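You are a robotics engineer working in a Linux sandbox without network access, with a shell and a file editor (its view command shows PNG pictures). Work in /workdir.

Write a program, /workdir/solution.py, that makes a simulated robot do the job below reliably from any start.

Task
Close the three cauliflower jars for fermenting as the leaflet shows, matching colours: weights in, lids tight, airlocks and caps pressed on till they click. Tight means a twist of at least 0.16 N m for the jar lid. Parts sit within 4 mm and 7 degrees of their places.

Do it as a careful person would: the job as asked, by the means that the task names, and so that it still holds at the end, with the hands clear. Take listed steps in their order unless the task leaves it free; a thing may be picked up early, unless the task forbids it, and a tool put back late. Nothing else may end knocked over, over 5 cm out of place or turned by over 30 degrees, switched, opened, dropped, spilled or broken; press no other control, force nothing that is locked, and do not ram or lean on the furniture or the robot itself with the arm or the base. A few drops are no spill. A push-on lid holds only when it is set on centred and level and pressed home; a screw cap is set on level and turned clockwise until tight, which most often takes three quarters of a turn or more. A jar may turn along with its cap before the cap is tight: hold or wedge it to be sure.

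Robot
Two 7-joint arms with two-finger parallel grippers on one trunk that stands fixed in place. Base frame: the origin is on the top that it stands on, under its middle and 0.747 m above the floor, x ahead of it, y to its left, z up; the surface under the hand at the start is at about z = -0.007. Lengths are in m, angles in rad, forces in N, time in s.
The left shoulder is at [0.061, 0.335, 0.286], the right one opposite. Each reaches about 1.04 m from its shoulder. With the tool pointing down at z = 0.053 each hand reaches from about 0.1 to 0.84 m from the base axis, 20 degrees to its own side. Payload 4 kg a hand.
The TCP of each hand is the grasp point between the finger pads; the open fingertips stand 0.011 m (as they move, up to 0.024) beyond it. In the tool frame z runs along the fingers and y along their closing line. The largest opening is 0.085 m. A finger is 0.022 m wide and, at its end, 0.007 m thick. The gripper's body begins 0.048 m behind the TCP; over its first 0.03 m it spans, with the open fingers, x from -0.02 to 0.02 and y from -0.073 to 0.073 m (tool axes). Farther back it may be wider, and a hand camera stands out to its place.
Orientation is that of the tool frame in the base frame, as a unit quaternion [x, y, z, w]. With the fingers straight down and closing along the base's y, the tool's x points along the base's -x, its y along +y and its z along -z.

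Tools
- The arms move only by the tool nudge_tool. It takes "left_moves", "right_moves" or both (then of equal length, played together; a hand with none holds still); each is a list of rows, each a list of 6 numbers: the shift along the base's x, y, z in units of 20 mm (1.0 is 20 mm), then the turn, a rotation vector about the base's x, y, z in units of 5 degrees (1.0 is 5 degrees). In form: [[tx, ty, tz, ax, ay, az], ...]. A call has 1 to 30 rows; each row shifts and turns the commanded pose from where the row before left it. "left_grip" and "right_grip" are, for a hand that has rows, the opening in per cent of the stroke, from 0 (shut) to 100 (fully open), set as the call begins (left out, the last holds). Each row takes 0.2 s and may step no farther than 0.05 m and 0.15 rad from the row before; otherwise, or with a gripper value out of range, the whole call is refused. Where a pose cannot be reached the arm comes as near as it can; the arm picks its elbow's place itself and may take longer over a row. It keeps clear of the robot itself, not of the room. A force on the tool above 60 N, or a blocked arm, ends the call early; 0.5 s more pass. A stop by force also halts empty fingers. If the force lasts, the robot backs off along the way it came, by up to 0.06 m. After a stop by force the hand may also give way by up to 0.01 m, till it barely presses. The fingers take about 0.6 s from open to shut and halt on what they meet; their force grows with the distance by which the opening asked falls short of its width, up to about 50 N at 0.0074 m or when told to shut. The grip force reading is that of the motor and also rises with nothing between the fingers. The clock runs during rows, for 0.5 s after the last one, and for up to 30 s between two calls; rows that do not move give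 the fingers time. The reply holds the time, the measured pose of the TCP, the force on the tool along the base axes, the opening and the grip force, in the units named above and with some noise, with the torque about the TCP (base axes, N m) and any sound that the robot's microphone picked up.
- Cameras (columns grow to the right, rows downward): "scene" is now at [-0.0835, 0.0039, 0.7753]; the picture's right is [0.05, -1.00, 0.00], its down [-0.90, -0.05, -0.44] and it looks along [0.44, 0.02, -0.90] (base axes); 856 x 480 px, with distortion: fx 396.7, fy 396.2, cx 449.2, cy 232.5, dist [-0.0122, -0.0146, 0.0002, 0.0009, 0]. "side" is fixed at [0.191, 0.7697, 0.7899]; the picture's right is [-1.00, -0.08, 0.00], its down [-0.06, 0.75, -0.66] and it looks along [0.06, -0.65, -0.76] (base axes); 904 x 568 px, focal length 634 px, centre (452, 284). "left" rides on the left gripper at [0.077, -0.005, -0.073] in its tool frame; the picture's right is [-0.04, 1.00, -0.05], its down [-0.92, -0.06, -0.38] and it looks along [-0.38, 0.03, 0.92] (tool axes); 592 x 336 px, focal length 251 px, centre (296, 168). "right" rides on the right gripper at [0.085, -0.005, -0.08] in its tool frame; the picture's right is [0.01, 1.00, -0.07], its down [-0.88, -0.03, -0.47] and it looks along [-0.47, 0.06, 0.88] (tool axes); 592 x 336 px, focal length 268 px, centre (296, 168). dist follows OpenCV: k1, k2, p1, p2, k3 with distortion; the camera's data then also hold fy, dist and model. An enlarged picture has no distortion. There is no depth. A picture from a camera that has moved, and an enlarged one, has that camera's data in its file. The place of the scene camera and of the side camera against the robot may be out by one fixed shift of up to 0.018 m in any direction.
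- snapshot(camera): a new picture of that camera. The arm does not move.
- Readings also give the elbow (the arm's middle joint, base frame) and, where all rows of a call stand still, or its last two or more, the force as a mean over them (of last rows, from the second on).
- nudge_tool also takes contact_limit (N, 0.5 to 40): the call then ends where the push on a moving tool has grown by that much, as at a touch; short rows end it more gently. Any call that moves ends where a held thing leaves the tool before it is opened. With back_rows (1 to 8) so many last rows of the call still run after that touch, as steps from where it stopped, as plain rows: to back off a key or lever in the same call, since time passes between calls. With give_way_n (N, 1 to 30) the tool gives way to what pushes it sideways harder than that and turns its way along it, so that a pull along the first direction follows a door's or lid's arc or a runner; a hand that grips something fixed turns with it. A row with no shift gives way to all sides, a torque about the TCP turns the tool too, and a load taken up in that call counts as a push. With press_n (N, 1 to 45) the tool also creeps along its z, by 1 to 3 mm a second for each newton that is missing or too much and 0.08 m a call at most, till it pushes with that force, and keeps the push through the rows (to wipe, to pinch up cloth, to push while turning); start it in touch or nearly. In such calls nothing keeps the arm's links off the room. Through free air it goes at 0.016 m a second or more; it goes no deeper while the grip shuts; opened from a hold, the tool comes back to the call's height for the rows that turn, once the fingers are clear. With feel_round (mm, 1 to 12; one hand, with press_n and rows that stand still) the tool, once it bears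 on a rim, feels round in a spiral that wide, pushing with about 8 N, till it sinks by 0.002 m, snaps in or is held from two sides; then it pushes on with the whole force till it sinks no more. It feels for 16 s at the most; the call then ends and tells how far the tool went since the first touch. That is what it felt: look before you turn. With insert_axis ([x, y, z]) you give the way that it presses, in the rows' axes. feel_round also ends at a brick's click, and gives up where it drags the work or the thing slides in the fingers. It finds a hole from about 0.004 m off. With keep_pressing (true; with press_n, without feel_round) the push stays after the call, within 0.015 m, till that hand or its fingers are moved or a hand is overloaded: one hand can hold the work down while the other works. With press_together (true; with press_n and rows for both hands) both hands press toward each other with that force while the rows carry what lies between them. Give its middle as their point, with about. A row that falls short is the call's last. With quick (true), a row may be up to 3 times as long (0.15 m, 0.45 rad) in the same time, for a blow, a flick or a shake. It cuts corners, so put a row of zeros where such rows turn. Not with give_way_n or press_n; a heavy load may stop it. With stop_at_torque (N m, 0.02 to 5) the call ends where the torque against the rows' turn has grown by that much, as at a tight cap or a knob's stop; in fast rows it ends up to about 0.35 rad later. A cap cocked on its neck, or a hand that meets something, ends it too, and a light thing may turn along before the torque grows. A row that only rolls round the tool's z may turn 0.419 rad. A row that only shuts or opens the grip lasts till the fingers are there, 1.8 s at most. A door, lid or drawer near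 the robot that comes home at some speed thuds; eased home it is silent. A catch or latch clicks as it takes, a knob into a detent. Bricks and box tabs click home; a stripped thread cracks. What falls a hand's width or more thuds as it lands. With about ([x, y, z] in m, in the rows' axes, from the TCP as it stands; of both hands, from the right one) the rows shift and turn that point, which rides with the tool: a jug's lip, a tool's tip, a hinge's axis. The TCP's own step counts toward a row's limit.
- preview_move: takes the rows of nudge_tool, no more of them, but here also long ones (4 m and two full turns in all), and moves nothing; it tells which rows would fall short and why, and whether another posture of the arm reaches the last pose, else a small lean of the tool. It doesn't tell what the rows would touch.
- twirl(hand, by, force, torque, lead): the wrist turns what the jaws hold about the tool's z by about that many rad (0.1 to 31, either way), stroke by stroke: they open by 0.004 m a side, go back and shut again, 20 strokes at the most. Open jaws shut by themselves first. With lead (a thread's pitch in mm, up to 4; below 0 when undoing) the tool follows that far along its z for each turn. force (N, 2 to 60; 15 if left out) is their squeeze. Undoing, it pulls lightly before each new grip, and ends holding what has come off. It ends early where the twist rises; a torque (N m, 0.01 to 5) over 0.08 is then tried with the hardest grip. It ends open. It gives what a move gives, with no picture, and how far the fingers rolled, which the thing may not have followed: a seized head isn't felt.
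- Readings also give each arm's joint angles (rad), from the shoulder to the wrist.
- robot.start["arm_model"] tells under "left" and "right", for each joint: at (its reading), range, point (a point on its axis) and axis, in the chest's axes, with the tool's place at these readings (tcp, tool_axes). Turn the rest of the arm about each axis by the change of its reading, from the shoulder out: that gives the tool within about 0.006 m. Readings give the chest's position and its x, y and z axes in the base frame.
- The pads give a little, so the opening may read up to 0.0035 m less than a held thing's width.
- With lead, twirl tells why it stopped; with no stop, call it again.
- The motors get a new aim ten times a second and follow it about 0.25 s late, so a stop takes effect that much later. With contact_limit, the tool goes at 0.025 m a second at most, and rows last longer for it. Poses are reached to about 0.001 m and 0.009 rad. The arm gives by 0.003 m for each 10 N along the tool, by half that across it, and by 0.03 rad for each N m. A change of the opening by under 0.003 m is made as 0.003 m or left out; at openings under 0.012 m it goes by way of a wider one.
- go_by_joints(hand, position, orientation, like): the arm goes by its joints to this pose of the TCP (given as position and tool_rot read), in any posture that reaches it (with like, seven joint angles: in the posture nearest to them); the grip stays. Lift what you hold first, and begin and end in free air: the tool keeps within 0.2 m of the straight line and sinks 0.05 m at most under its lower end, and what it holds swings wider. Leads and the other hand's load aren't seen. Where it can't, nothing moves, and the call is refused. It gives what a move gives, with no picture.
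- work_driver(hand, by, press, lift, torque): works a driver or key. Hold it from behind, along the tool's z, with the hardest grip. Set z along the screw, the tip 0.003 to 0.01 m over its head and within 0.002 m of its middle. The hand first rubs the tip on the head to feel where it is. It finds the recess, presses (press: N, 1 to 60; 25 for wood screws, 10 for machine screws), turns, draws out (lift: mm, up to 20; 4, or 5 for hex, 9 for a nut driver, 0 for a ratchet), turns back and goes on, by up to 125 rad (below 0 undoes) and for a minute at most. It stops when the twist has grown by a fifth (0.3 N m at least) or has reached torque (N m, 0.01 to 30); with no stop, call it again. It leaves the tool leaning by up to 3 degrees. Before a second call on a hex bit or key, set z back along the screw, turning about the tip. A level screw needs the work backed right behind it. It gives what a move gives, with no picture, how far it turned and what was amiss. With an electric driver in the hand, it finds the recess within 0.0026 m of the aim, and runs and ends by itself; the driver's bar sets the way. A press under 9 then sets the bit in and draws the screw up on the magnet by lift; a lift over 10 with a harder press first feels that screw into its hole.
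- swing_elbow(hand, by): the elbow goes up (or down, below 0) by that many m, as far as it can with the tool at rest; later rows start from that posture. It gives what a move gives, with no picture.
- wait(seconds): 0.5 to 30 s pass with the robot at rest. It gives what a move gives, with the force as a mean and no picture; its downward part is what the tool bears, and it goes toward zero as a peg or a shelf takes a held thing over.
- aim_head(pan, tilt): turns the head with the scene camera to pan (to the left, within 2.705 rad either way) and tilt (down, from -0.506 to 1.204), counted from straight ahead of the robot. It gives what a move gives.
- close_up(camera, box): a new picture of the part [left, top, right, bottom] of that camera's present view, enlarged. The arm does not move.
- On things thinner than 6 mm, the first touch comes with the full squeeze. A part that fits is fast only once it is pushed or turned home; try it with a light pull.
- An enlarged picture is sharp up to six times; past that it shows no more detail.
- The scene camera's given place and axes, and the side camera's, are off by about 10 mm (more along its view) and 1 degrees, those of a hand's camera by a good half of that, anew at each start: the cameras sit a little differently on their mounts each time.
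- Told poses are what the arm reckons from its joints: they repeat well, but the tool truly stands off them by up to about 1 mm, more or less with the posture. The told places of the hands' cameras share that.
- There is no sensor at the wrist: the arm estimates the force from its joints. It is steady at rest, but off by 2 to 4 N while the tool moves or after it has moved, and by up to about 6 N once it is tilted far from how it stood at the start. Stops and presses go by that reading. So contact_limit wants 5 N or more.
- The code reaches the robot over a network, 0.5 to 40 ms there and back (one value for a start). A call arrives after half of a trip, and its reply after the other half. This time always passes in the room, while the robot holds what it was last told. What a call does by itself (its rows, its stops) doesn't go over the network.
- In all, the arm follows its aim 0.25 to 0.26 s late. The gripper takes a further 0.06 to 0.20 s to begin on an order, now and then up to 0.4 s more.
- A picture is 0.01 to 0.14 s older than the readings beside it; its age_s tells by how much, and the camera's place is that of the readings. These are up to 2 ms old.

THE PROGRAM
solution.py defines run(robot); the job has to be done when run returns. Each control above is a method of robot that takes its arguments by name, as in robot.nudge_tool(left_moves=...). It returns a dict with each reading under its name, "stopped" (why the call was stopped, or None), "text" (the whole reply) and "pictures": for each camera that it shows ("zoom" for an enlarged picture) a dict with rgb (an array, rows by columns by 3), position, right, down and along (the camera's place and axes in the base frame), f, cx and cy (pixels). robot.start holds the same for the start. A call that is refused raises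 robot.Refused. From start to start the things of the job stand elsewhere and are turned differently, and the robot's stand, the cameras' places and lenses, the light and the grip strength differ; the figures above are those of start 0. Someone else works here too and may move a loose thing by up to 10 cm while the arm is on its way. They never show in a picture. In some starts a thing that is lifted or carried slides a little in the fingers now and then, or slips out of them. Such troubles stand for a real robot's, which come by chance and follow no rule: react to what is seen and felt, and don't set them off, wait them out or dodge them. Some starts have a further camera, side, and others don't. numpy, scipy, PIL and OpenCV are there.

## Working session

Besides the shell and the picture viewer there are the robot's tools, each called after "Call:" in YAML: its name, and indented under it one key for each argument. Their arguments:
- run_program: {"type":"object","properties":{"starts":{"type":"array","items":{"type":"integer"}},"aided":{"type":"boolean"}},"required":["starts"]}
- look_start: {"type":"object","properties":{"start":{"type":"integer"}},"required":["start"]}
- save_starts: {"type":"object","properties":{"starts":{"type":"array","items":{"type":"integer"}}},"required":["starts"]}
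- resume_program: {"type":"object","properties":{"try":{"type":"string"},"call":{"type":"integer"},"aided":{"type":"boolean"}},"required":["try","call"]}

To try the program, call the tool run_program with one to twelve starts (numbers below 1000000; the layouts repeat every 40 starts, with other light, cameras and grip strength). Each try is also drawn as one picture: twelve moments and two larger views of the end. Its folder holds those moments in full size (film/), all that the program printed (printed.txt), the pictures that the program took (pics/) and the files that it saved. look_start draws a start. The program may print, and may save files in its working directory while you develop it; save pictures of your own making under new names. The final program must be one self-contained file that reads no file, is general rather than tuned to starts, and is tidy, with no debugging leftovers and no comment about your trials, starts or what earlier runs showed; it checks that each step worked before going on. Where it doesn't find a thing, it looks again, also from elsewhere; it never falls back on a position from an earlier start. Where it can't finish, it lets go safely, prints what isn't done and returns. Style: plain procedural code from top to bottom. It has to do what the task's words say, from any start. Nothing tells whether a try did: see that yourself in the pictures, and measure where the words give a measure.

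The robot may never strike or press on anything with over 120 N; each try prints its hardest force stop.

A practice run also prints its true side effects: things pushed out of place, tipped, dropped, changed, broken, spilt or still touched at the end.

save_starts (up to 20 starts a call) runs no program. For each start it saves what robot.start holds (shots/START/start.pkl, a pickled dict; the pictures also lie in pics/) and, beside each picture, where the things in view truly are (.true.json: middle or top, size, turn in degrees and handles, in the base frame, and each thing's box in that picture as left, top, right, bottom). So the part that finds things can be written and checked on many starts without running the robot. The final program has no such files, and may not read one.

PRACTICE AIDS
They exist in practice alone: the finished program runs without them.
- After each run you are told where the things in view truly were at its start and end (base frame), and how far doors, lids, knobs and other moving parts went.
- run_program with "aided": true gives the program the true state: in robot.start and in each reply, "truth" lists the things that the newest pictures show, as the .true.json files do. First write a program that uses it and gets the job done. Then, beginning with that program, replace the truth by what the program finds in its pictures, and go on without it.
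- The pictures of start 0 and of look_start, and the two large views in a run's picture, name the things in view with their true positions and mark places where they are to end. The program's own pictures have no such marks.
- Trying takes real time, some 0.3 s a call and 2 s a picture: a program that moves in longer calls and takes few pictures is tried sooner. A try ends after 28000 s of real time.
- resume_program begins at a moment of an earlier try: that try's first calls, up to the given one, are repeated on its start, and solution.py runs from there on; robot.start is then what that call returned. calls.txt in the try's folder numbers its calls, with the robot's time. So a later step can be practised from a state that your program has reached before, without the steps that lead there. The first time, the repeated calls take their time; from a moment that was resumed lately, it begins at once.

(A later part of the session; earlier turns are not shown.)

Call:
run_program:
  starts: [4,10]
  aided: true

```text
start 4: the program crashed; ended at 424 s after 250 calls; force stops 1, the hardest at 74 N; side effects: jars jar yellow is still touched; jars lid red is still touched; picture: runs/012_start4/film.png
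truly, at the start (base frame, m): jar holder middle [0.306, 0.057, 0.015], turned 176.0 degrees; turmeric cauliflower jar middle [0.259, 0.261, 0.06], turned 144.0 degrees; pickle weight middle [0.28, 0.448, 0.015], turned 104.0 degrees; beet cauliflower jar middle [0.31, 0.357, 0.06], turned 8.0 degrees; pickle weight middle [0.236, -0.3, 0.015], turned 60.0 degrees; chilli cauliflower jar middle [0.347, 0.451, 0.06], turned 34.0 degrees; pickle weight middle [0.211, -0.156, 0.015], turned -87.0 degrees; jar lid middle [0.351, -0.366, 0.02], turned -59.0 degrees; airlock middle [0.405, -0.147, 0.02], turned 113.0 degrees; airlock cap middle [0.196, 0.23, 0.011], turned 51.0 degrees; jar lid middle [0.333, -0.169, 0.02], turned 108.0 degrees; airlock middle [0.439, -0.229, 0.02], turned -141.0 degrees; airlock cap middle [0.22, 0.428, 0.011], turned 10.0 degrees; jar lid middle [0.338, -0.243, 0.02], turned -151.0 degrees; airlock middle [0.428, -0.307, 0.02], turned -146.0 degrees; airlock cap middle [0.262, -0.371, 0.011], turned 136.0 degrees
truly, at the end (base frame, m): jar holder middle [0.306, 0.057, 0.015], turned 176.0 degrees; turmeric cauliflower jar middle [0.397, -0.065, 0.026], turned -48.0 degrees; pickle weight middle [0.195, -0.102, 0.007], turned -165.0 degrees; beet cauliflower jar middle [0.305, 0.058, 0.066], turned -94.0 degrees; pickle weight middle [0.305, 0.059, 0.11], turned 99.0 degrees; chilli cauliflower jar middle [0.217, 0.064, 0.066], turned -5.0 degrees; pickle weight middle [0.217, 0.065, 0.11], turned -71.0 degrees; jar lid middle [0.397, 0.063, 0.03], turned 34.0 degrees; airlock middle [0.405, -0.147, 0.02], turned 113.0 degrees; airlock cap middle [0.196, 0.23, 0.011], turned 51.0 degrees; jar lid middle [0.333, -0.169, 0.02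], turned 108.0 degrees; airlock middle [0.439, -0.229, 0.02], turned -141.0 degrees; airlock cap middle [0.22, 0.428, 0.011], turned 10.0 degrees; jar lid middle [0.389, -0.061, 0.071], turned 3.0 degrees; airlock middle [0.428, -0.307, 0.02], turned -146.0 degrees; airlock cap middle [0.262, -0.371, 0.011], turned 136.0 degrees
The lid for the yellow jar: the lid isn't where it should be.
The lid for the yellow jar: the arm falls short.
Traceback (most recent call last):
  File "solution.py", line 1354, in run
    fit_part(kind, colour)
    ~~~~~~~~^^^^^^^^^^^^^^
  File "solution.py", line 1386, in <lambda>
    g = globals()[name]; globals()[name] = lambda *a, **k: f(g, *a, **k)
                                                           ~^^^^^^^^^^^^
  File "solution.py", line 1431, in _
    try: return g(kind, colour, *a)
                ~^^^^^^^^^^^^^^^^^^
  File "solution.py", line 1320, in fit_part
    set_on(thing, colour)
    ~~~~~~^^^^^^^^^^^^^^^
  File "solution.py", line 1259, in set_on
    reach(hand, position + (depth + 0.008) * UP, axes, within=0.0004)
    ~~~~~^^^^^^^^^^^^^^^^^^^^^^^^^^^^^^^^^^^^^^^^^^^^^^^^^^^^^^^^^^^^
  File "solution.py", line 792, in reach
    raise Trouble("the arm falls short")
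<run_path>.Trouble: the arm falls short

During handling of the above exception, another exception occurred:

Traceback (most recent call last):
  File "solution.py", line 1386, in <lambda>
    g = globals()[name]; globals()[name] = lambda *a, **k: f(g, *a, **k)
                                                           ~^^^^^^^^^^^^
  File "solution.py", line 1436, in _
    g(robot); _log('END cpu %.0f' % _time.process_time())
    ~^^^^^^^
  File "solution.py", line 1358, in run
    recover()
    ~~~~~~~^^
  File "solution.py", line 1341, in recover
    put_aside(thing)
    ~~~~~~~~~^^^^^^^
  File "solution.py", line 1186, in put_aside
    travel(hand, goal + 0.02 * UP, axes)
    ~~~~~~^^^^^^^^^^^^^^^^^^^^^^^^^^^^^^
  File "solution.py", line 835, in travel
    reach(hand, position, axes, grip, within)
    ~~~~~^^^^^^^^^^^^^^^^^^^^^^^^^^^^^^^^^^^^
  File "solution.py", line 789, in reach
    raise Trouble(stopped)
<run_path>.Trouble: stopped in row 4 (right hand): the force on the tool passed its limit at 74 N (the readings are from after the stop); the commanded pose is now the measured one

start 10: the program ran to its end; ended at 859 s after 431 calls; force stops 0; side effects: none; picture: runs/012_start10/film.png
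truly, at the start (base frame, m): jar holder middle [0.355, 0.029, 0.009], turned 3.0 degrees; turmeric cauliflower jar middle [0.33, 0.305, 0.054], turned 47.0 degrees; pickle weight middle [0.297, 0.509, 0.009], turned 36.0 degrees; beet cauliflower jar middle [0.35, 0.407, 0.054], turned -31.0 degrees; pickle weight middle [0.201, 0.459, 0.006], turned -171.0 degrees; chilli cauliflower jar middle [0.409, 0.476, 0.054], turned 59.0 degrees; pickle weight middle [0.195, -0.144, 0.009], turned 129.0 degrees; jar lid middle [0.284, -0.085, 0.014], turned -145.0 degrees; airlock middle [0.37, -0.153, 0.014], turned -137.0 degrees; airlock cap middle [0.166, -0.272, 0.005], turned 83.0 degrees; jar lid middle [0.286, -0.166, 0.014], turned 60.0 degrees; airlock middle [0.455, -0.246, 0.006], turned 160.0 degrees; airlock cap middle [0.27, 0.336, 0.005], turned -177.0 degrees; jar lid middle [0.331, -0.235, 0.014], turned -38.0 degrees; airlock middle [0.381, -0.045, 0.006], turned 101.0 degrees; airlock cap middle [0.18, -0.076, 0.005], turned 40.0 degrees
truly, at the end (base frame, m): jar holder middle [0.355, 0.029, 0.009], turned 2.0 degrees; turmeric cauliflower jar middle [0.266, 0.026, 0.06], turned 1.0 degrees; pickle weight middle [0.266, 0.025, 0.104], turned -54.0 degrees; beet cauliflower jar middle [0.355, 0.029, 0.06], turned -88.0 degrees; pickle weight middle [0.443, 0.031, 0.104], turned 78.0 degrees; chilli cauliflower jar middle [0.443, 0.032, 0.06], turned 0.0 degrees; pickle weight middle [0.354, 0.03, 0.104], turned 134.0 degrees; jar lid middle [0.266, 0.026, 0.116], turned 14.0 degrees; airlock middle [0.266, 0.026, 0.153], turned 172.0 degrees; airlock cap middle [0.166, -0.272, 0.005], turned 83.0 degrees; jar lid middle [0.355, 0.029, 0.116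], turned -97.0 degrees; airlock middle [0.455, -0.246, 0.006], turned 160.0 degrees; airlock cap middle [0.27, 0.336, 0.005], turned -177.0 degrees; jar lid middle [0.443, 0.032, 0.116], turned -172.0 degrees; airlock middle [0.381, -0.045, 0.006], turned 101.0 degrees; airlock cap middle [0.18, -0.076, 0.005], turned 40.0 degrees
The airlock for the purple jar: a finger has met something.
The airlock for the purple jar: a finger has met something.
The airlock for the purple jar: a finger has met something.
```

```bash
cd /workdir && ls && wc -l src/*.py && cat runs/012_start4/out.txt | cut -c1-220 | tail -80
```

```text
build.sh
dev
pics
runs
shots
solution.py
src
start0
tmp
tools_truth.py
   80 src/10_base.py
  172 src/20_shapes.py
   37 src/30_view.py
   91 src/32_calib.py
  104 src/34_fit.py
   41 src/35_colour.py
  181 src/36_find.py
  166 src/40_arms.py
  108 src/50_survey.py
  106 src/60_plan.py
  130 src/70_handle.py
  146 src/80_job.py
 1362 total
  48   91.9    found 12 missing [('airlock', ['yellow', 'purple', 'red'])]
  48   91.9    found airlock red m0.55 t92/90 e[-0.4  1.  -0. ]; airlock yellow m0.52 t90/91 e[-1.1  0.9  0.3]; airlock purple m0.49 t90/90 e[-0.7  1.   0.3]; missing []
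  48   91.9 PART jar yellow cpu 22
  48   91.9    grasp left upright at [259.4 260.8  80.9] lean 7 open 0.074 cost 0.7 cpu 0.0
  51  116.3    check jar d [ 0.1 -0.5  0. ] m0.63 t0/0 e[-0.3 -0.1  0.3]
  58  128.5    hold jar d [ 0.5  0.1 -0.1] [0. 0. 0.] m0.54 t0/0 e[-0.2  0.1  0.3] w 0.0579
  59  128.5    check holder d [ 0.3 -0.6  0. ] m0.89 t0/0 e[-0.3  0.4  0.3]
  64  136.2       nudge_tool left  [394.   51.4  87. ] F [-1.1  0.1 -1.7] w 0.0579
  66  137.8 PART jar purple cpu 22
  66  137.8    grasp left upright at [309.  357.7  79.7] lean 0 open 0.074 cost 0.1 cpu 0.0
  70  143.7    check jar d [0.4 0.6 0. ] m0.72 t0/0 e[-0.6  1.3  0.3]
  80  158.2    hold jar d [-0.4 -0.1  0.1] [-0. -0. -0.] m0.52 t0/0 e[1.3 0.  0.7] w 0.0579
  81  158.2    check holder d [-0.3  0.6  0. ] m0.88 t0/0 e[-0.6  1.   0.3]
  86  165.7       nudge_tool left  [306.2  57.8  85.4] F [ 0.7  1.3 -2.1] w 0.0579
  88  167.4 PART jar red cpu 22
  88  167.4    grasp left upright at [348.2 451.9  79.7] lean 0 open 0.074 cost 0.0 cpu 0.0
  92  173.4    check jar d [-0.8 -0.5 -0. ] m0.61 t0/0 e[0.4 0.4 0.3]
 103  190.0    hold jar d [ 1.  -0.3 -1.9] [-0.  -0.1  0.3] m0.53 t0/0 e[0.6 0.3 2.1] w 0.0579
 104  190.0    check holder d [ 0.  -0.1  0. ] m0.91 t0/0 e[-0.6  0.9  0.3]
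 109  197.5       nudge_tool left  [216.7  63.9  85.9] F [ 0.   0.2 -1.2] w 0.0579
 111  199.2 PART weight yellow cpu 22
 111  199.2    grasp left upright at [279.9 448.6  40.4] lean 0 open 0.031 cost 0.0 cpu 0.0
 115  205.9    check weight d [ 0.2 -0.6  0. ] m0.71 t0/0 e[ 0.1 -0.   0.3]
 120  214.1    hold weight d [-0.5  0.1 -0. ] [0. 0. 0.] m0.55 t0/0 e[-0.1  0.7  1. ] w 0.0147
 121  214.1    check jar d [ 0.1 -0.  -0. ] m0.73 t0/0 e[0.3 0.2 0.3]
 123  219.5       nudge_tool left  [393.4  51.2 135.5] F [-0.3 -0.1  1.7] w 0.0147
 125  225.8 PART weight purple cpu 23
 125  225.8    grasp right upright at [ 238.8 -298.7   42.3] lean 14 open 0.031 cost 0.7 cpu 0.0
 130  233.0    check weight d [ 0.6 -0.6  0. ] m0.67 t0/0 e[ 0.2 -0.2  0.3]
 139  243.4    hold weight d [-0.9  0.2  2.8] [ 0.2  6.6 -1.3] m0.64 t6/0 e[-0.7 -1.8 -1.7] w 0.0144
 140  243.4    check jar d [-0.4  0.5 -0. ] m0.66 t0/0 e[0.1 0.4 0.3]
 145  250.7       nudge_tool right  [309.2  65.6 138.7] F [0.2 2.  1.3] w 0.0144
 147  252.9 PART weight red cpu 23
 147  252.9    grasp right upright at [ 212.3 -153.6   41.5] lean 7 open 0.031 cost 0.4 cpu 0.0
 150  257.3    check weight d [ 0.4 -0.7  0. ] m0.57 t0/0 e[0.6 0.6 0.3]
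 161  268.6    hold weight d [-1.1  0.5  3.1] [-0.5  6.7  0. ] m0.55 t7/0 e[-1.  -1.8 -2.5] w 0.0144
 162  268.6    check jar d [-1.5 -0.3 -0. ] m0.59 t0/0 e[-0.3  0.5  0.3]
 167  276.0       nudge_tool right  [219.9  70.5 138.9] F [-0.9  0.2  3.3] w 0.0144
 169  277.7 PART lid yellow cpu 23
 169  277.7    grasp right upright at [ 350.7 -365.1   29.4] lean 0 open 0.071 cost 0.0 cpu 0.1
 172  282.8    check lid d [ 1.  -0.5  0. ] m0.90 t0/0 e[0.7 0.3 0.8]
 179  293.5    hold lid d [ 0.6  0.1 -0.3] [0.3 2.4 0.1] m0.86 t2/0 e[0.7 0.2 0.6] w 0.0552
 180  293.5    check jar d [-1.8  4.8  0. ] m0.31 t0/0 e[86.5 -2.   0.3]
 187  301.2    grasp right upright at [391.2  56.1 136.4] lean 0 open 0.071 cost 0.0 cpu 0.0
 191  304.2    check FAILED lid m0.86 t0/159 e[ 2.2 11.1 98.8]
 191  304.2 TROUBLE lid yellow the lid isn't where it should be ['fit_part', 'tighten', 'close_on', 'check']
 194  315.0       nudge_tool left  [391.6  55.7 302.1] F [-0.1 -0.2 -0.4] w 0.0851 heard: thud
 201  321.2    found missing [('lid', ['yellow', 'purple', 'red'])]
 210  338.1    found missing [('lid', ['yellow', 'purple', 'red']), ('cap', ['purple'])]
 219  358.2    found missing [('lid', ['yellow', 'purple', 'red']), ('cap', ['yellow', 'purple'])]
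 229  389.9    found missing [('lid', ['yellow', 'purple', 'red']), ('cap', ['yellow', 'purple', 'red'])]
 229  389.9 PART lid yellow cpu 50
 229  389.9    grasp right upright at [ 337.5 -242.9   29.4] lean 0 open 0.071 cost 0.1 cpu 0.1
 232  401.0    check lid d [-0.4 -1.1  0. ] m0.89 t0/0 e[-0.9 -1.   0.8]
 240  415.9    hold lid d [ 0.4 -0.1  0.1] [0.3 2.3 0.2] m0.87 t2/0 e[0.2 0.1 0.2] w 0.0547
 241  415.9    check jar d [ 1.6 -0.4  0. ] m0.28 t0/27 e[ 19.2  19.7 -24.7]
 245  419.2 TROUBLE lid yellow the arm falls short ['fit_part', 'set_on', 'reach']
 249  422.9       go_by_joints right  [389.5 -59.8 175.6] F [ 0.6  4.8 -1.3] w 0.0552 heard: thud
 250  424.5       nudge_tool right  [391.2 -58.3  74.3] F [-1.4  2.4  7. ] w 0.0552
```

```bash
cd /workdir && cat src/10_base.py src/20_shapes.py src/30_view.py src/32_calib.py
```

```text
"""Close three cauliflower jars for fermenting, as the leaflet shows.

The hand cameras are calibrated from a survey of the table. The parts are found by
matching their known outlines to the edges in the pictures. Then the jars go into
the holder and take their weights, lids, airlocks and caps, colour by colour.
"""
import functools
import itertools
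import re

import cv2
import numpy as np
from scipy.optimize import least_squares, linear_sum_assignment
from scipy.spatial.transform import Rotation

UP = np.array([0.0, 0.0, 1.0])
SIDE = {"left": 1, "right": -1}
OTHER = {"left": "right", "right": "left"}
COLOURS = ("yellow", "purple", "red")

# What the program knows at present: the robot, its last readings, the corrections of
# the cameras, the height of the table and the things on it.
state = {}


class Trouble(Exception):
    """A step has not worked."""


# ---------------------------------------------------------------- geometry

def rot(vector):
    return Rotation.from_rotvec(np.array(vector, float)).as_matrix()


def rotvec(matrix):
    return Rotation.from_matrix(matrix).as_rotvec()


def norm(vector):
    return np.linalg.norm(vector, axis=-1)


def unit(vector):
    vector = np.asarray(vector, float)
    return vector / np.maximum(norm(vector), 1e-12)[..., None]


def wrap(angle, period=2 * np.pi):
    return (angle + period / 2) % period - period / 2


def heading(vector):
    return np.arctan2(vector[1], vector[0])


def level(angle):
    """The horizontal unit vector of that heading."""
    return np.array([np.cos(angle), np.sin(angle), 0.0])


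def swing(a, b):
    """The shortest turn from direction a to direction b, as a rotation vector."""
    across = np.cross(a, b)
    if norm(across) < 1e-9:
        return np.zeros(3) if np.dot(a, b) > 0 else np.pi * unit(np.cross(a, [0.6, 0.7, 0.4]))
    return unit(across) * np.arctan2(norm(across), np.dot(a, b))


def frame(z, x):
    """Axes with this z, and with their x as near to the given one as can be."""
    z = unit(z)
    y = unit(np.cross(z, x))
    return np.column_stack([np.cross(y, z), y, z])


def slant(axis):
    """The angle between a direction and straight up."""
    return np.arccos(np.clip(axis[2], -1, 1))



# ---------------------------------------------------------------- shapes

def prism(half_x, half_y, foot, top, x=0.0, y=0.0, corner=0.0):
    """An upright block: its middle, its half sizes and the radius of its upright edges."""
    return np.array([x, y, (foot + top) / 2]), np.array([half_x, half_y, (top - foot) / 2]), corner


def tube(radius, foot, top, x=0.0, y=0.0):
    return prism(radius, radius, foot, top, x, y, radius)


BOARD, BEVEL = 0.008, 0.0002
POCKETS = dict(zip(COLOURS, (-0.088, 0.0, 0.088)))

# The bodies of the things, each about the middle of its foot, and the flat marks on them.
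BODIES = {
    "holder": [prism(0.13425, 0.04525, 0, 0.036)],
    "jar": [prism(0.029, 0.029, 0.004, 0.079, corner=0.009), tube(0.023, 0.087, 0.11)],
    "weight": [tube(0.019, 0, 0.0075), tube(0.0075, 0.0075, 0.02)],
    "lid": [tube(0.0275, 0, 0.019), tube(0.011, 0.019, 0.031)],
    "airlock": [tube(0.00475, 0, 0.013), tube(0.0155, 0.018, 0.0375), tube(0.0155, 0.0375, 0.069)],
    "cap": [tube(0.019, 0, 0.013)],
    "small board": [prism(0.1, 0.127, 0, BOARD)],
    "large board": [prism(0.123, 0.127, 0, BOARD)],
    "stands": [tube(0.011, BOARD, 0.028, x, 0.0905) for x in POCKETS.values()],
    "press": [tube(0.004, 0.027, 0.25, x) for x in (-0.097, 0.097)] + [prism(0.125, 0.081, 0, 0.027, corner=0.004)],
}
MARKS = {
    "holder": [prism(0.0305, 0.0305, 0.036, 0.036, x) for x in POCKETS.values()]
              + [prism(0.025, 0.0045, 0.036, 0.036, x, -0.038) for x in POCKETS.values()],
    "jar": [tube(0.0203, 0.11, 0.11)],
    "airlock": [tube(0.011, 0.013, 0.013)],
    "stands": [tube(0.006, 0.028, 0.028, x, 0.0905) for x in POCKETS.values()],
    "press": [tube(0.075, 0.027, 0.027)],
}
LABEL = np.array([[0.029, -0.018, 0.029], [0.029, 0.018, 0.029], [0.029, 0.018, 0.043], [0.029, -0.018, 0.043]])


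def make_thing(kind, position, axes, colour=None):
    return {"kind": kind, "colour": colour, "pos": np.array(position, float), "axes": np.array(axes, float)}


def point_on(thing, height):
    """The point on a thing's axis at that height over its foot."""
    return thing["pos"] + height * thing["axes"][:, 2]


def length_of(kind):
    middle, half, _ = BODIES[kind][-1]
    return middle[2] + half[2]


def middle_of(thing):
    return point_on(thing, length_of(thing["kind"]) / 2)


def placed(prisms, position, axes):
    """Solids in the base frame: middle, axes, half sizes and corner radius."""
    return [(position + axes @ middle, axes, half, corner) for middle, half, corner in prisms]


def solids_of(things):
    return [solid for thing in things for solid in placed(BODIES[thing["kind"]], thing["pos"], thing["axes"])]


def fingertip(width):
    """How far the fingertips stand beyond the TCP at that opening."""
    return np.sqrt(0.057 ** 2 - (width / 2 - 0.0052) ** 2) - 0.0324


def fingers(width):
    """The fingers and their linkage in the tool's frame."""
    tip, half = fingertip(width), width / 2
    knuckle = min(half + 0.04, 0.075)
    return [part for side in (-1, 1) for part in (
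        prism(0.011, 0.0035, tip - 0.0375, tip, 0, side * (half + 0.0035)),
        prism(0.011, 0.0065, tip - 0.04, tip - 0.006, 0, side * (half + 0.0065)),
        prism(0.02, (knuckle - half) / 2, -0.05, tip - 0.04, 0, side * (knuckle + half) / 2))]


# The rest of the hand: palm, camera with its bracket, camera module and wrist.
HAND_BODY = [prism(0.02, 0.06, -0.08, -0.048), prism(0.079, 0.022, -0.125, -0.072, 0.025),
             prism(0.062, 0.048, -0.165, -0.125, 0.022), tube(0.045, -0.35, -0.075)]


@functools.cache
def hand_dots(width):
    """Points all through the hand at that opening, in the tool's frame."""
    clouds = []
    for parts, step in ((fingers(width), (0.007, 0.007, 0.015)), (HAND_BODY, (0.015, 0.015, 0.06))):
        for middle, half, corner in parts:
            grid = np.array(list(itertools.product(*(np.linspace(-h, h, int(2 * h / s) + 2) for h, s in zip(half, step)))))
            clouds.append(middle + (grid[norm(grid[:, :2]) < corner + 0.003] if corner else grid))
    return np.vstack(clouds)


def distance_to(solids, points):
    """The distance of each point from the nearest solid; below 0 inside one."""
    nearest = np.full(points.shape[:-1], 1.0)
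    for middle, axes, half, corner in solids:
        x, y, z = np.moveaxis(np.abs((points - middle) @ axes) - half + [corner, corner, 0], -1, 0)
        flat = np.hypot(np.maximum(x, 0), np.maximum(y, 0)) + np.minimum(np.maximum(x, y), 0) - corner
        full = np.hypot(np.maximum(flat, 0), np.maximum(z, 0)) + np.minimum(np.maximum(flat, z), 0)
        nearest = np.minimum(nearest, full)
    return nearest


def hidden(points, eye, solids, grow):
    """Which points the solids, grown by that much, hide from the eye."""
    result = np.zeros(len(points), bool)
    centre = points.mean(0)
    spread, sight = norm(points - centre).max(), eye - centre
    for middle, axes, half, corner in solids:
        share = np.clip((middle - centre) @ sight / (sight @ sight), 0, 1)
        if norm(centre + share * sight - middle) > spread + norm(half) + grow:
            continue
        start, way = (points - middle) @ axes, (eye - points) @ axes + 1e-9
        ends = np.array([-half - grow - start, half + grow - start]) / way
        enter, leave = ends.min(0).max(1), ends.max(0).min(1)
        if corner >= half[0]:
            square = norm(way[:, :2]) ** 2
            nearest = -(start[:, :2] * way[:, :2]).sum(1) / square
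            chord = np.sqrt(np.maximum(nearest ** 2 - (norm(start[:, :2]) ** 2 - (corner + grow) ** 2) / square, 0))
            enter, leave = np.maximum(enter, nearest - chord), np.minimum(leave, nearest + chord)
        result |= np.maximum(enter, 0) < np.minimum(leave, 0.9)
    return result


def rim(middle, half, corner, inset=0.0):
    """The closed line round a prism at half its height."""
    angles = np.radians(np.arange(0.5, 361, 1.0))
    outward = np.column_stack([np.cos(angles), np.sin(angles), 0 * angles])
    return middle + np.sign(outward) * (half - corner) + outward * max(corner - inset, 1e-6)


def dots(line, step):
    """Evenly spaced rows of point and direction along a line."""
    run = np.r_[0, np.cumsum(norm(np.diff(line, axis=0)))]
    count = int(np.clip(run[-1] / step, 2, 80))
    stops = (np.arange(count) + 0.5) / count * run[-1]
    before, at, after = (np.column_stack([np.interp(stops + lag, run, column) for column in line.T])
                         for lag in (-3e-4, 0, 3e-4))
    return np.hstack([at, unit(after - before)])


@functools.cache
def fixed_edges(kind):
    """The edges of a kind of thing that are the same from wherever it is seen."""
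    lines = [rim(*mark) for mark in MARKS.get(kind, [])]
    for middle, half, corner in BODIES[kind]:
        lines += [rim(middle, half, corner, BEVEL) + end * (half[2] - BEVEL) * UP for end in (-1, 1)]
    if kind == "jar":
        lines += [LABEL[[0, 1, 2, 3, 0]] @ rot(UP * k * np.pi / 2) for k in range(4)]
    return np.vstack([dots(line, 0.003) for line in lines])


def edges(thing, eye, others=()):
    """Points and directions of the edges of a thing that the eye sees past the other solids."""
    rows = [fixed_edges(thing["kind"])]
    own_eye = (eye - thing["pos"]) @ thing["axes"]
    for middle, half, corner in BODIES[thing["kind"]]:
        line, sight = rim(middle, half, corner), middle - own_eye
        if norm(sight[:2]) > 2 * norm(half[:2]):
            bearings = wrap(heading((line - own_eye).T) - heading(sight))
            rows += [dots(line[k] + np.outer([-1, 1], half[2] * UP), 0.003 * norm(sight) / norm(sight[:2]))
                     for k in (bearings.argmin(), bearings.argmax())]
    rows = np.vstack(rows)
    points, directions = thing["pos"] + rows[:, :3] @ thing["axes"].T, rows[:, 3:] @ thing["axes"].T
    seen = ~hidden(points, eye, solids_of([thing]), -2 * BEVEL) & ~hidden(points, eye, others, 0.001)
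    return points[seen], directions[seen]


# ---------------------------------------------------------------- pictures

def make_view(picture, hand, tcp, tool, width):
    """A picture of a hand camera with all that is needed to measure in it."""
    axes = np.column_stack([picture["right"], picture["down"], picture["along"]])
    # In these tones a change of colour counts for more than a shadow, in bright and dim light alike.
    tones = 1.5 * np.log(cv2.GaussianBlur(picture["rgb"].astype(np.float32), (0, 0), 0.8) / 180 + 1 / 3)
    tones -= 0.5 * tones.mean(2, keepdims=True)
    view = {"hand": hand, "rgb": picture["rgb"], "tones": tones, "f": picture["f"],
            "centre": np.array([picture["cx"], picture["cy"]]) - 0.5,
            "cover": placed(fingers(width), tcp, tool),
            "told": (np.array(picture["position"], float), Rotation.from_matrix(axes).as_matrix())}
    correct(view)
    return view


def correct(view):
    origin, axes = view["told"]
    mount = state["mount"][view["hand"]]
    view["o"], view["R"] = origin + axes @ mount[:3], axes @ rot(mount[3:])


def project(view, points):
    local = (points - view["o"]) @ view["R"]
    return local[..., :2] / np.maximum(local[..., 2:], 1e-3) * view["f"] + view["centre"]


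def inside(view, pixels, margin=2):
    height, width = view["rgb"].shape[:2]
    return np.all((pixels >= margin) & (pixels <= [width - 1 - margin, height - 1 - margin]), axis=-1)


def sample(image, pixels):
    """The image's values at these pixels, which come as rows by columns by 2."""
    return cv2.remap(image, pixels.astype(np.float32), None, cv2.INTER_LINEAR, borderMode=cv2.BORDER_REPLICATE)

# ---------------------------------------------------------------- calibration

def features(view):
    """Rays (in the camera's axes) and descriptors of the corners and spots in a view."""
    grey = np.log(cv2.cvtColor(view["rgb"], cv2.COLOR_RGB2GRAY).astype(np.float32) + 10)
    grey = np.clip(128 + 160 * (grey - cv2.GaussianBlur(grey, (0, 0), 20)), 0, 255).astype(np.uint8)
    sift = cv2.SIFT_create(1500, contrastThreshold=0.015, enable_precise_upscale=True)
    keys, descriptors = sift.detectAndCompute(grey, None)
    if len(keys) < 2:
        return np.tile(UP, (2, 1)), np.zeros((2, 128), np.float32)
    flat = (np.array([key.pt for key in keys]) - view["centre"]) / view["f"]
    rays = unit(np.column_stack([flat, np.ones(len(flat))]))
    return rays, np.sqrt(descriptors / (descriptors.sum(1, keepdims=True) + 1e-6))


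def feature_tracks(views, found, tolerance):
    """Rows (track, view, feature) of the features that are seen in several views."""
    parent = {}

    def root(node):
        while parent.setdefault(node, node) != node:
            node = parent[node]
        return node

    rays = [own @ view["R"].T for view, (own, _) in zip(views, found)]
    for i, j in itertools.combinations(range(len(views)), 2):
        baseline = views[j]["o"] - views[i]["o"]
        if norm(baseline) < 0.03:
            continue
        likeness = found[i][1] @ found[j][1].T
        likeness[np.abs(unit(np.cross(rays[i], baseline)) @ rays[j].T) > tolerance] = 0
        rows, best, back = np.arange(len(likeness)), likeness.argmax(1), likeness.argmax(0)
        first = 1 - likeness[rows, best]
        likeness[rows, best] = 0
        good = (first < 0.1) & (first < 0.56 * (1 - likeness.max(1))) & (back[best] == rows)
        for a, b in zip(rows[good], best[good]):
            parent[root((i, a))] = root((j, b))
    tracks = {}
    for node in list(parent):
        tracks.setdefault(root(node), []).append(node)
    tracks = [track for track in tracks.values() if len({i for i, _ in track}) == len(track)]
    return np.array([(k, i, a) for k, track in enumerate(tracks) for i, a in track], int).reshape(-1, 3)


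def triangulate(views, track, seen_in, rays):
    """The tracks' points, each sighting's miss in pixels and its distance."""
    origins = np.array([view["o"] for view in views])[seen_in]
    axes = np.array([view["R"] for view in views])[seen_in]
    focal = np.array([view["f"] for view in views])[seen_in]
    along = np.einsum("nij,nj->ni", axes, rays)
    across = np.eye(3) - along[:, :, None] * along[:, None, :]
    starts = np.flatnonzero(np.diff(track, prepend=-1))
    left = np.add.reduceat(across, starts) + 1e-9 * np.eye(3)
    right = np.add.reduceat(np.einsum("nij,nj->ni", across, origins), starts)
    points = np.linalg.solve(left, right[..., None])[..., 0]
    local = np.einsum("nij,ni->nj", axes, points[track] - origins)
    miss = (local[:, :2] / local[:, 2:] - rays[:, :2] / rays[:, 2:]) * focal[:, None]
    return points, miss, local[:, 2]


def calibrate(views):
    """Find how both hand cameras truly sit on their mounts; give the points seen in the room."""
    found = [features(view) for view in views]
    spread = np.tile([0.01] * 3 + [0.02] * 3, 2)

    def apply(values):
        state["mount"] = {"left": values[:6], "right": values[6:]}
        for view in views:
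            correct(view)

    values = np.zeros(12)
    for tolerance in (0.05, 0.006):
        rows = feature_tracks(views, found, tolerance)
        if len(rows) < 200:
            raise Trouble("the hand cameras show too little to calibrate them")
        rays = np.array([found[i][0][a] for _, i, a in rows])
        for scale in (3.0, 1.0, 0.35):
            points, miss, distance = triangulate(views, rows[:, 0], rows[:, 1], rays)
            worst = np.zeros(len(points))
            np.maximum.at(worst, rows[:, 0], norm(miss) + 100 * ((distance < 0.16) | (distance > 1.2)))
            keep = (worst < 4 * scale)[rows[:, 0]]

            def misses(trial):
                apply(trial)
                return np.r_[triangulate(views, rows[:, 0], rows[:, 1], rays)[1][keep].ravel(), 0.3 * trial / spread]

            values = least_squares(misses, values, loss="cauchy", f_scale=scale, x_scale=0.01, max_nfev=12).x
            apply(values)
    return points[(worst < 1.0) & (np.bincount(rows[:, 0]) > 2)]
```

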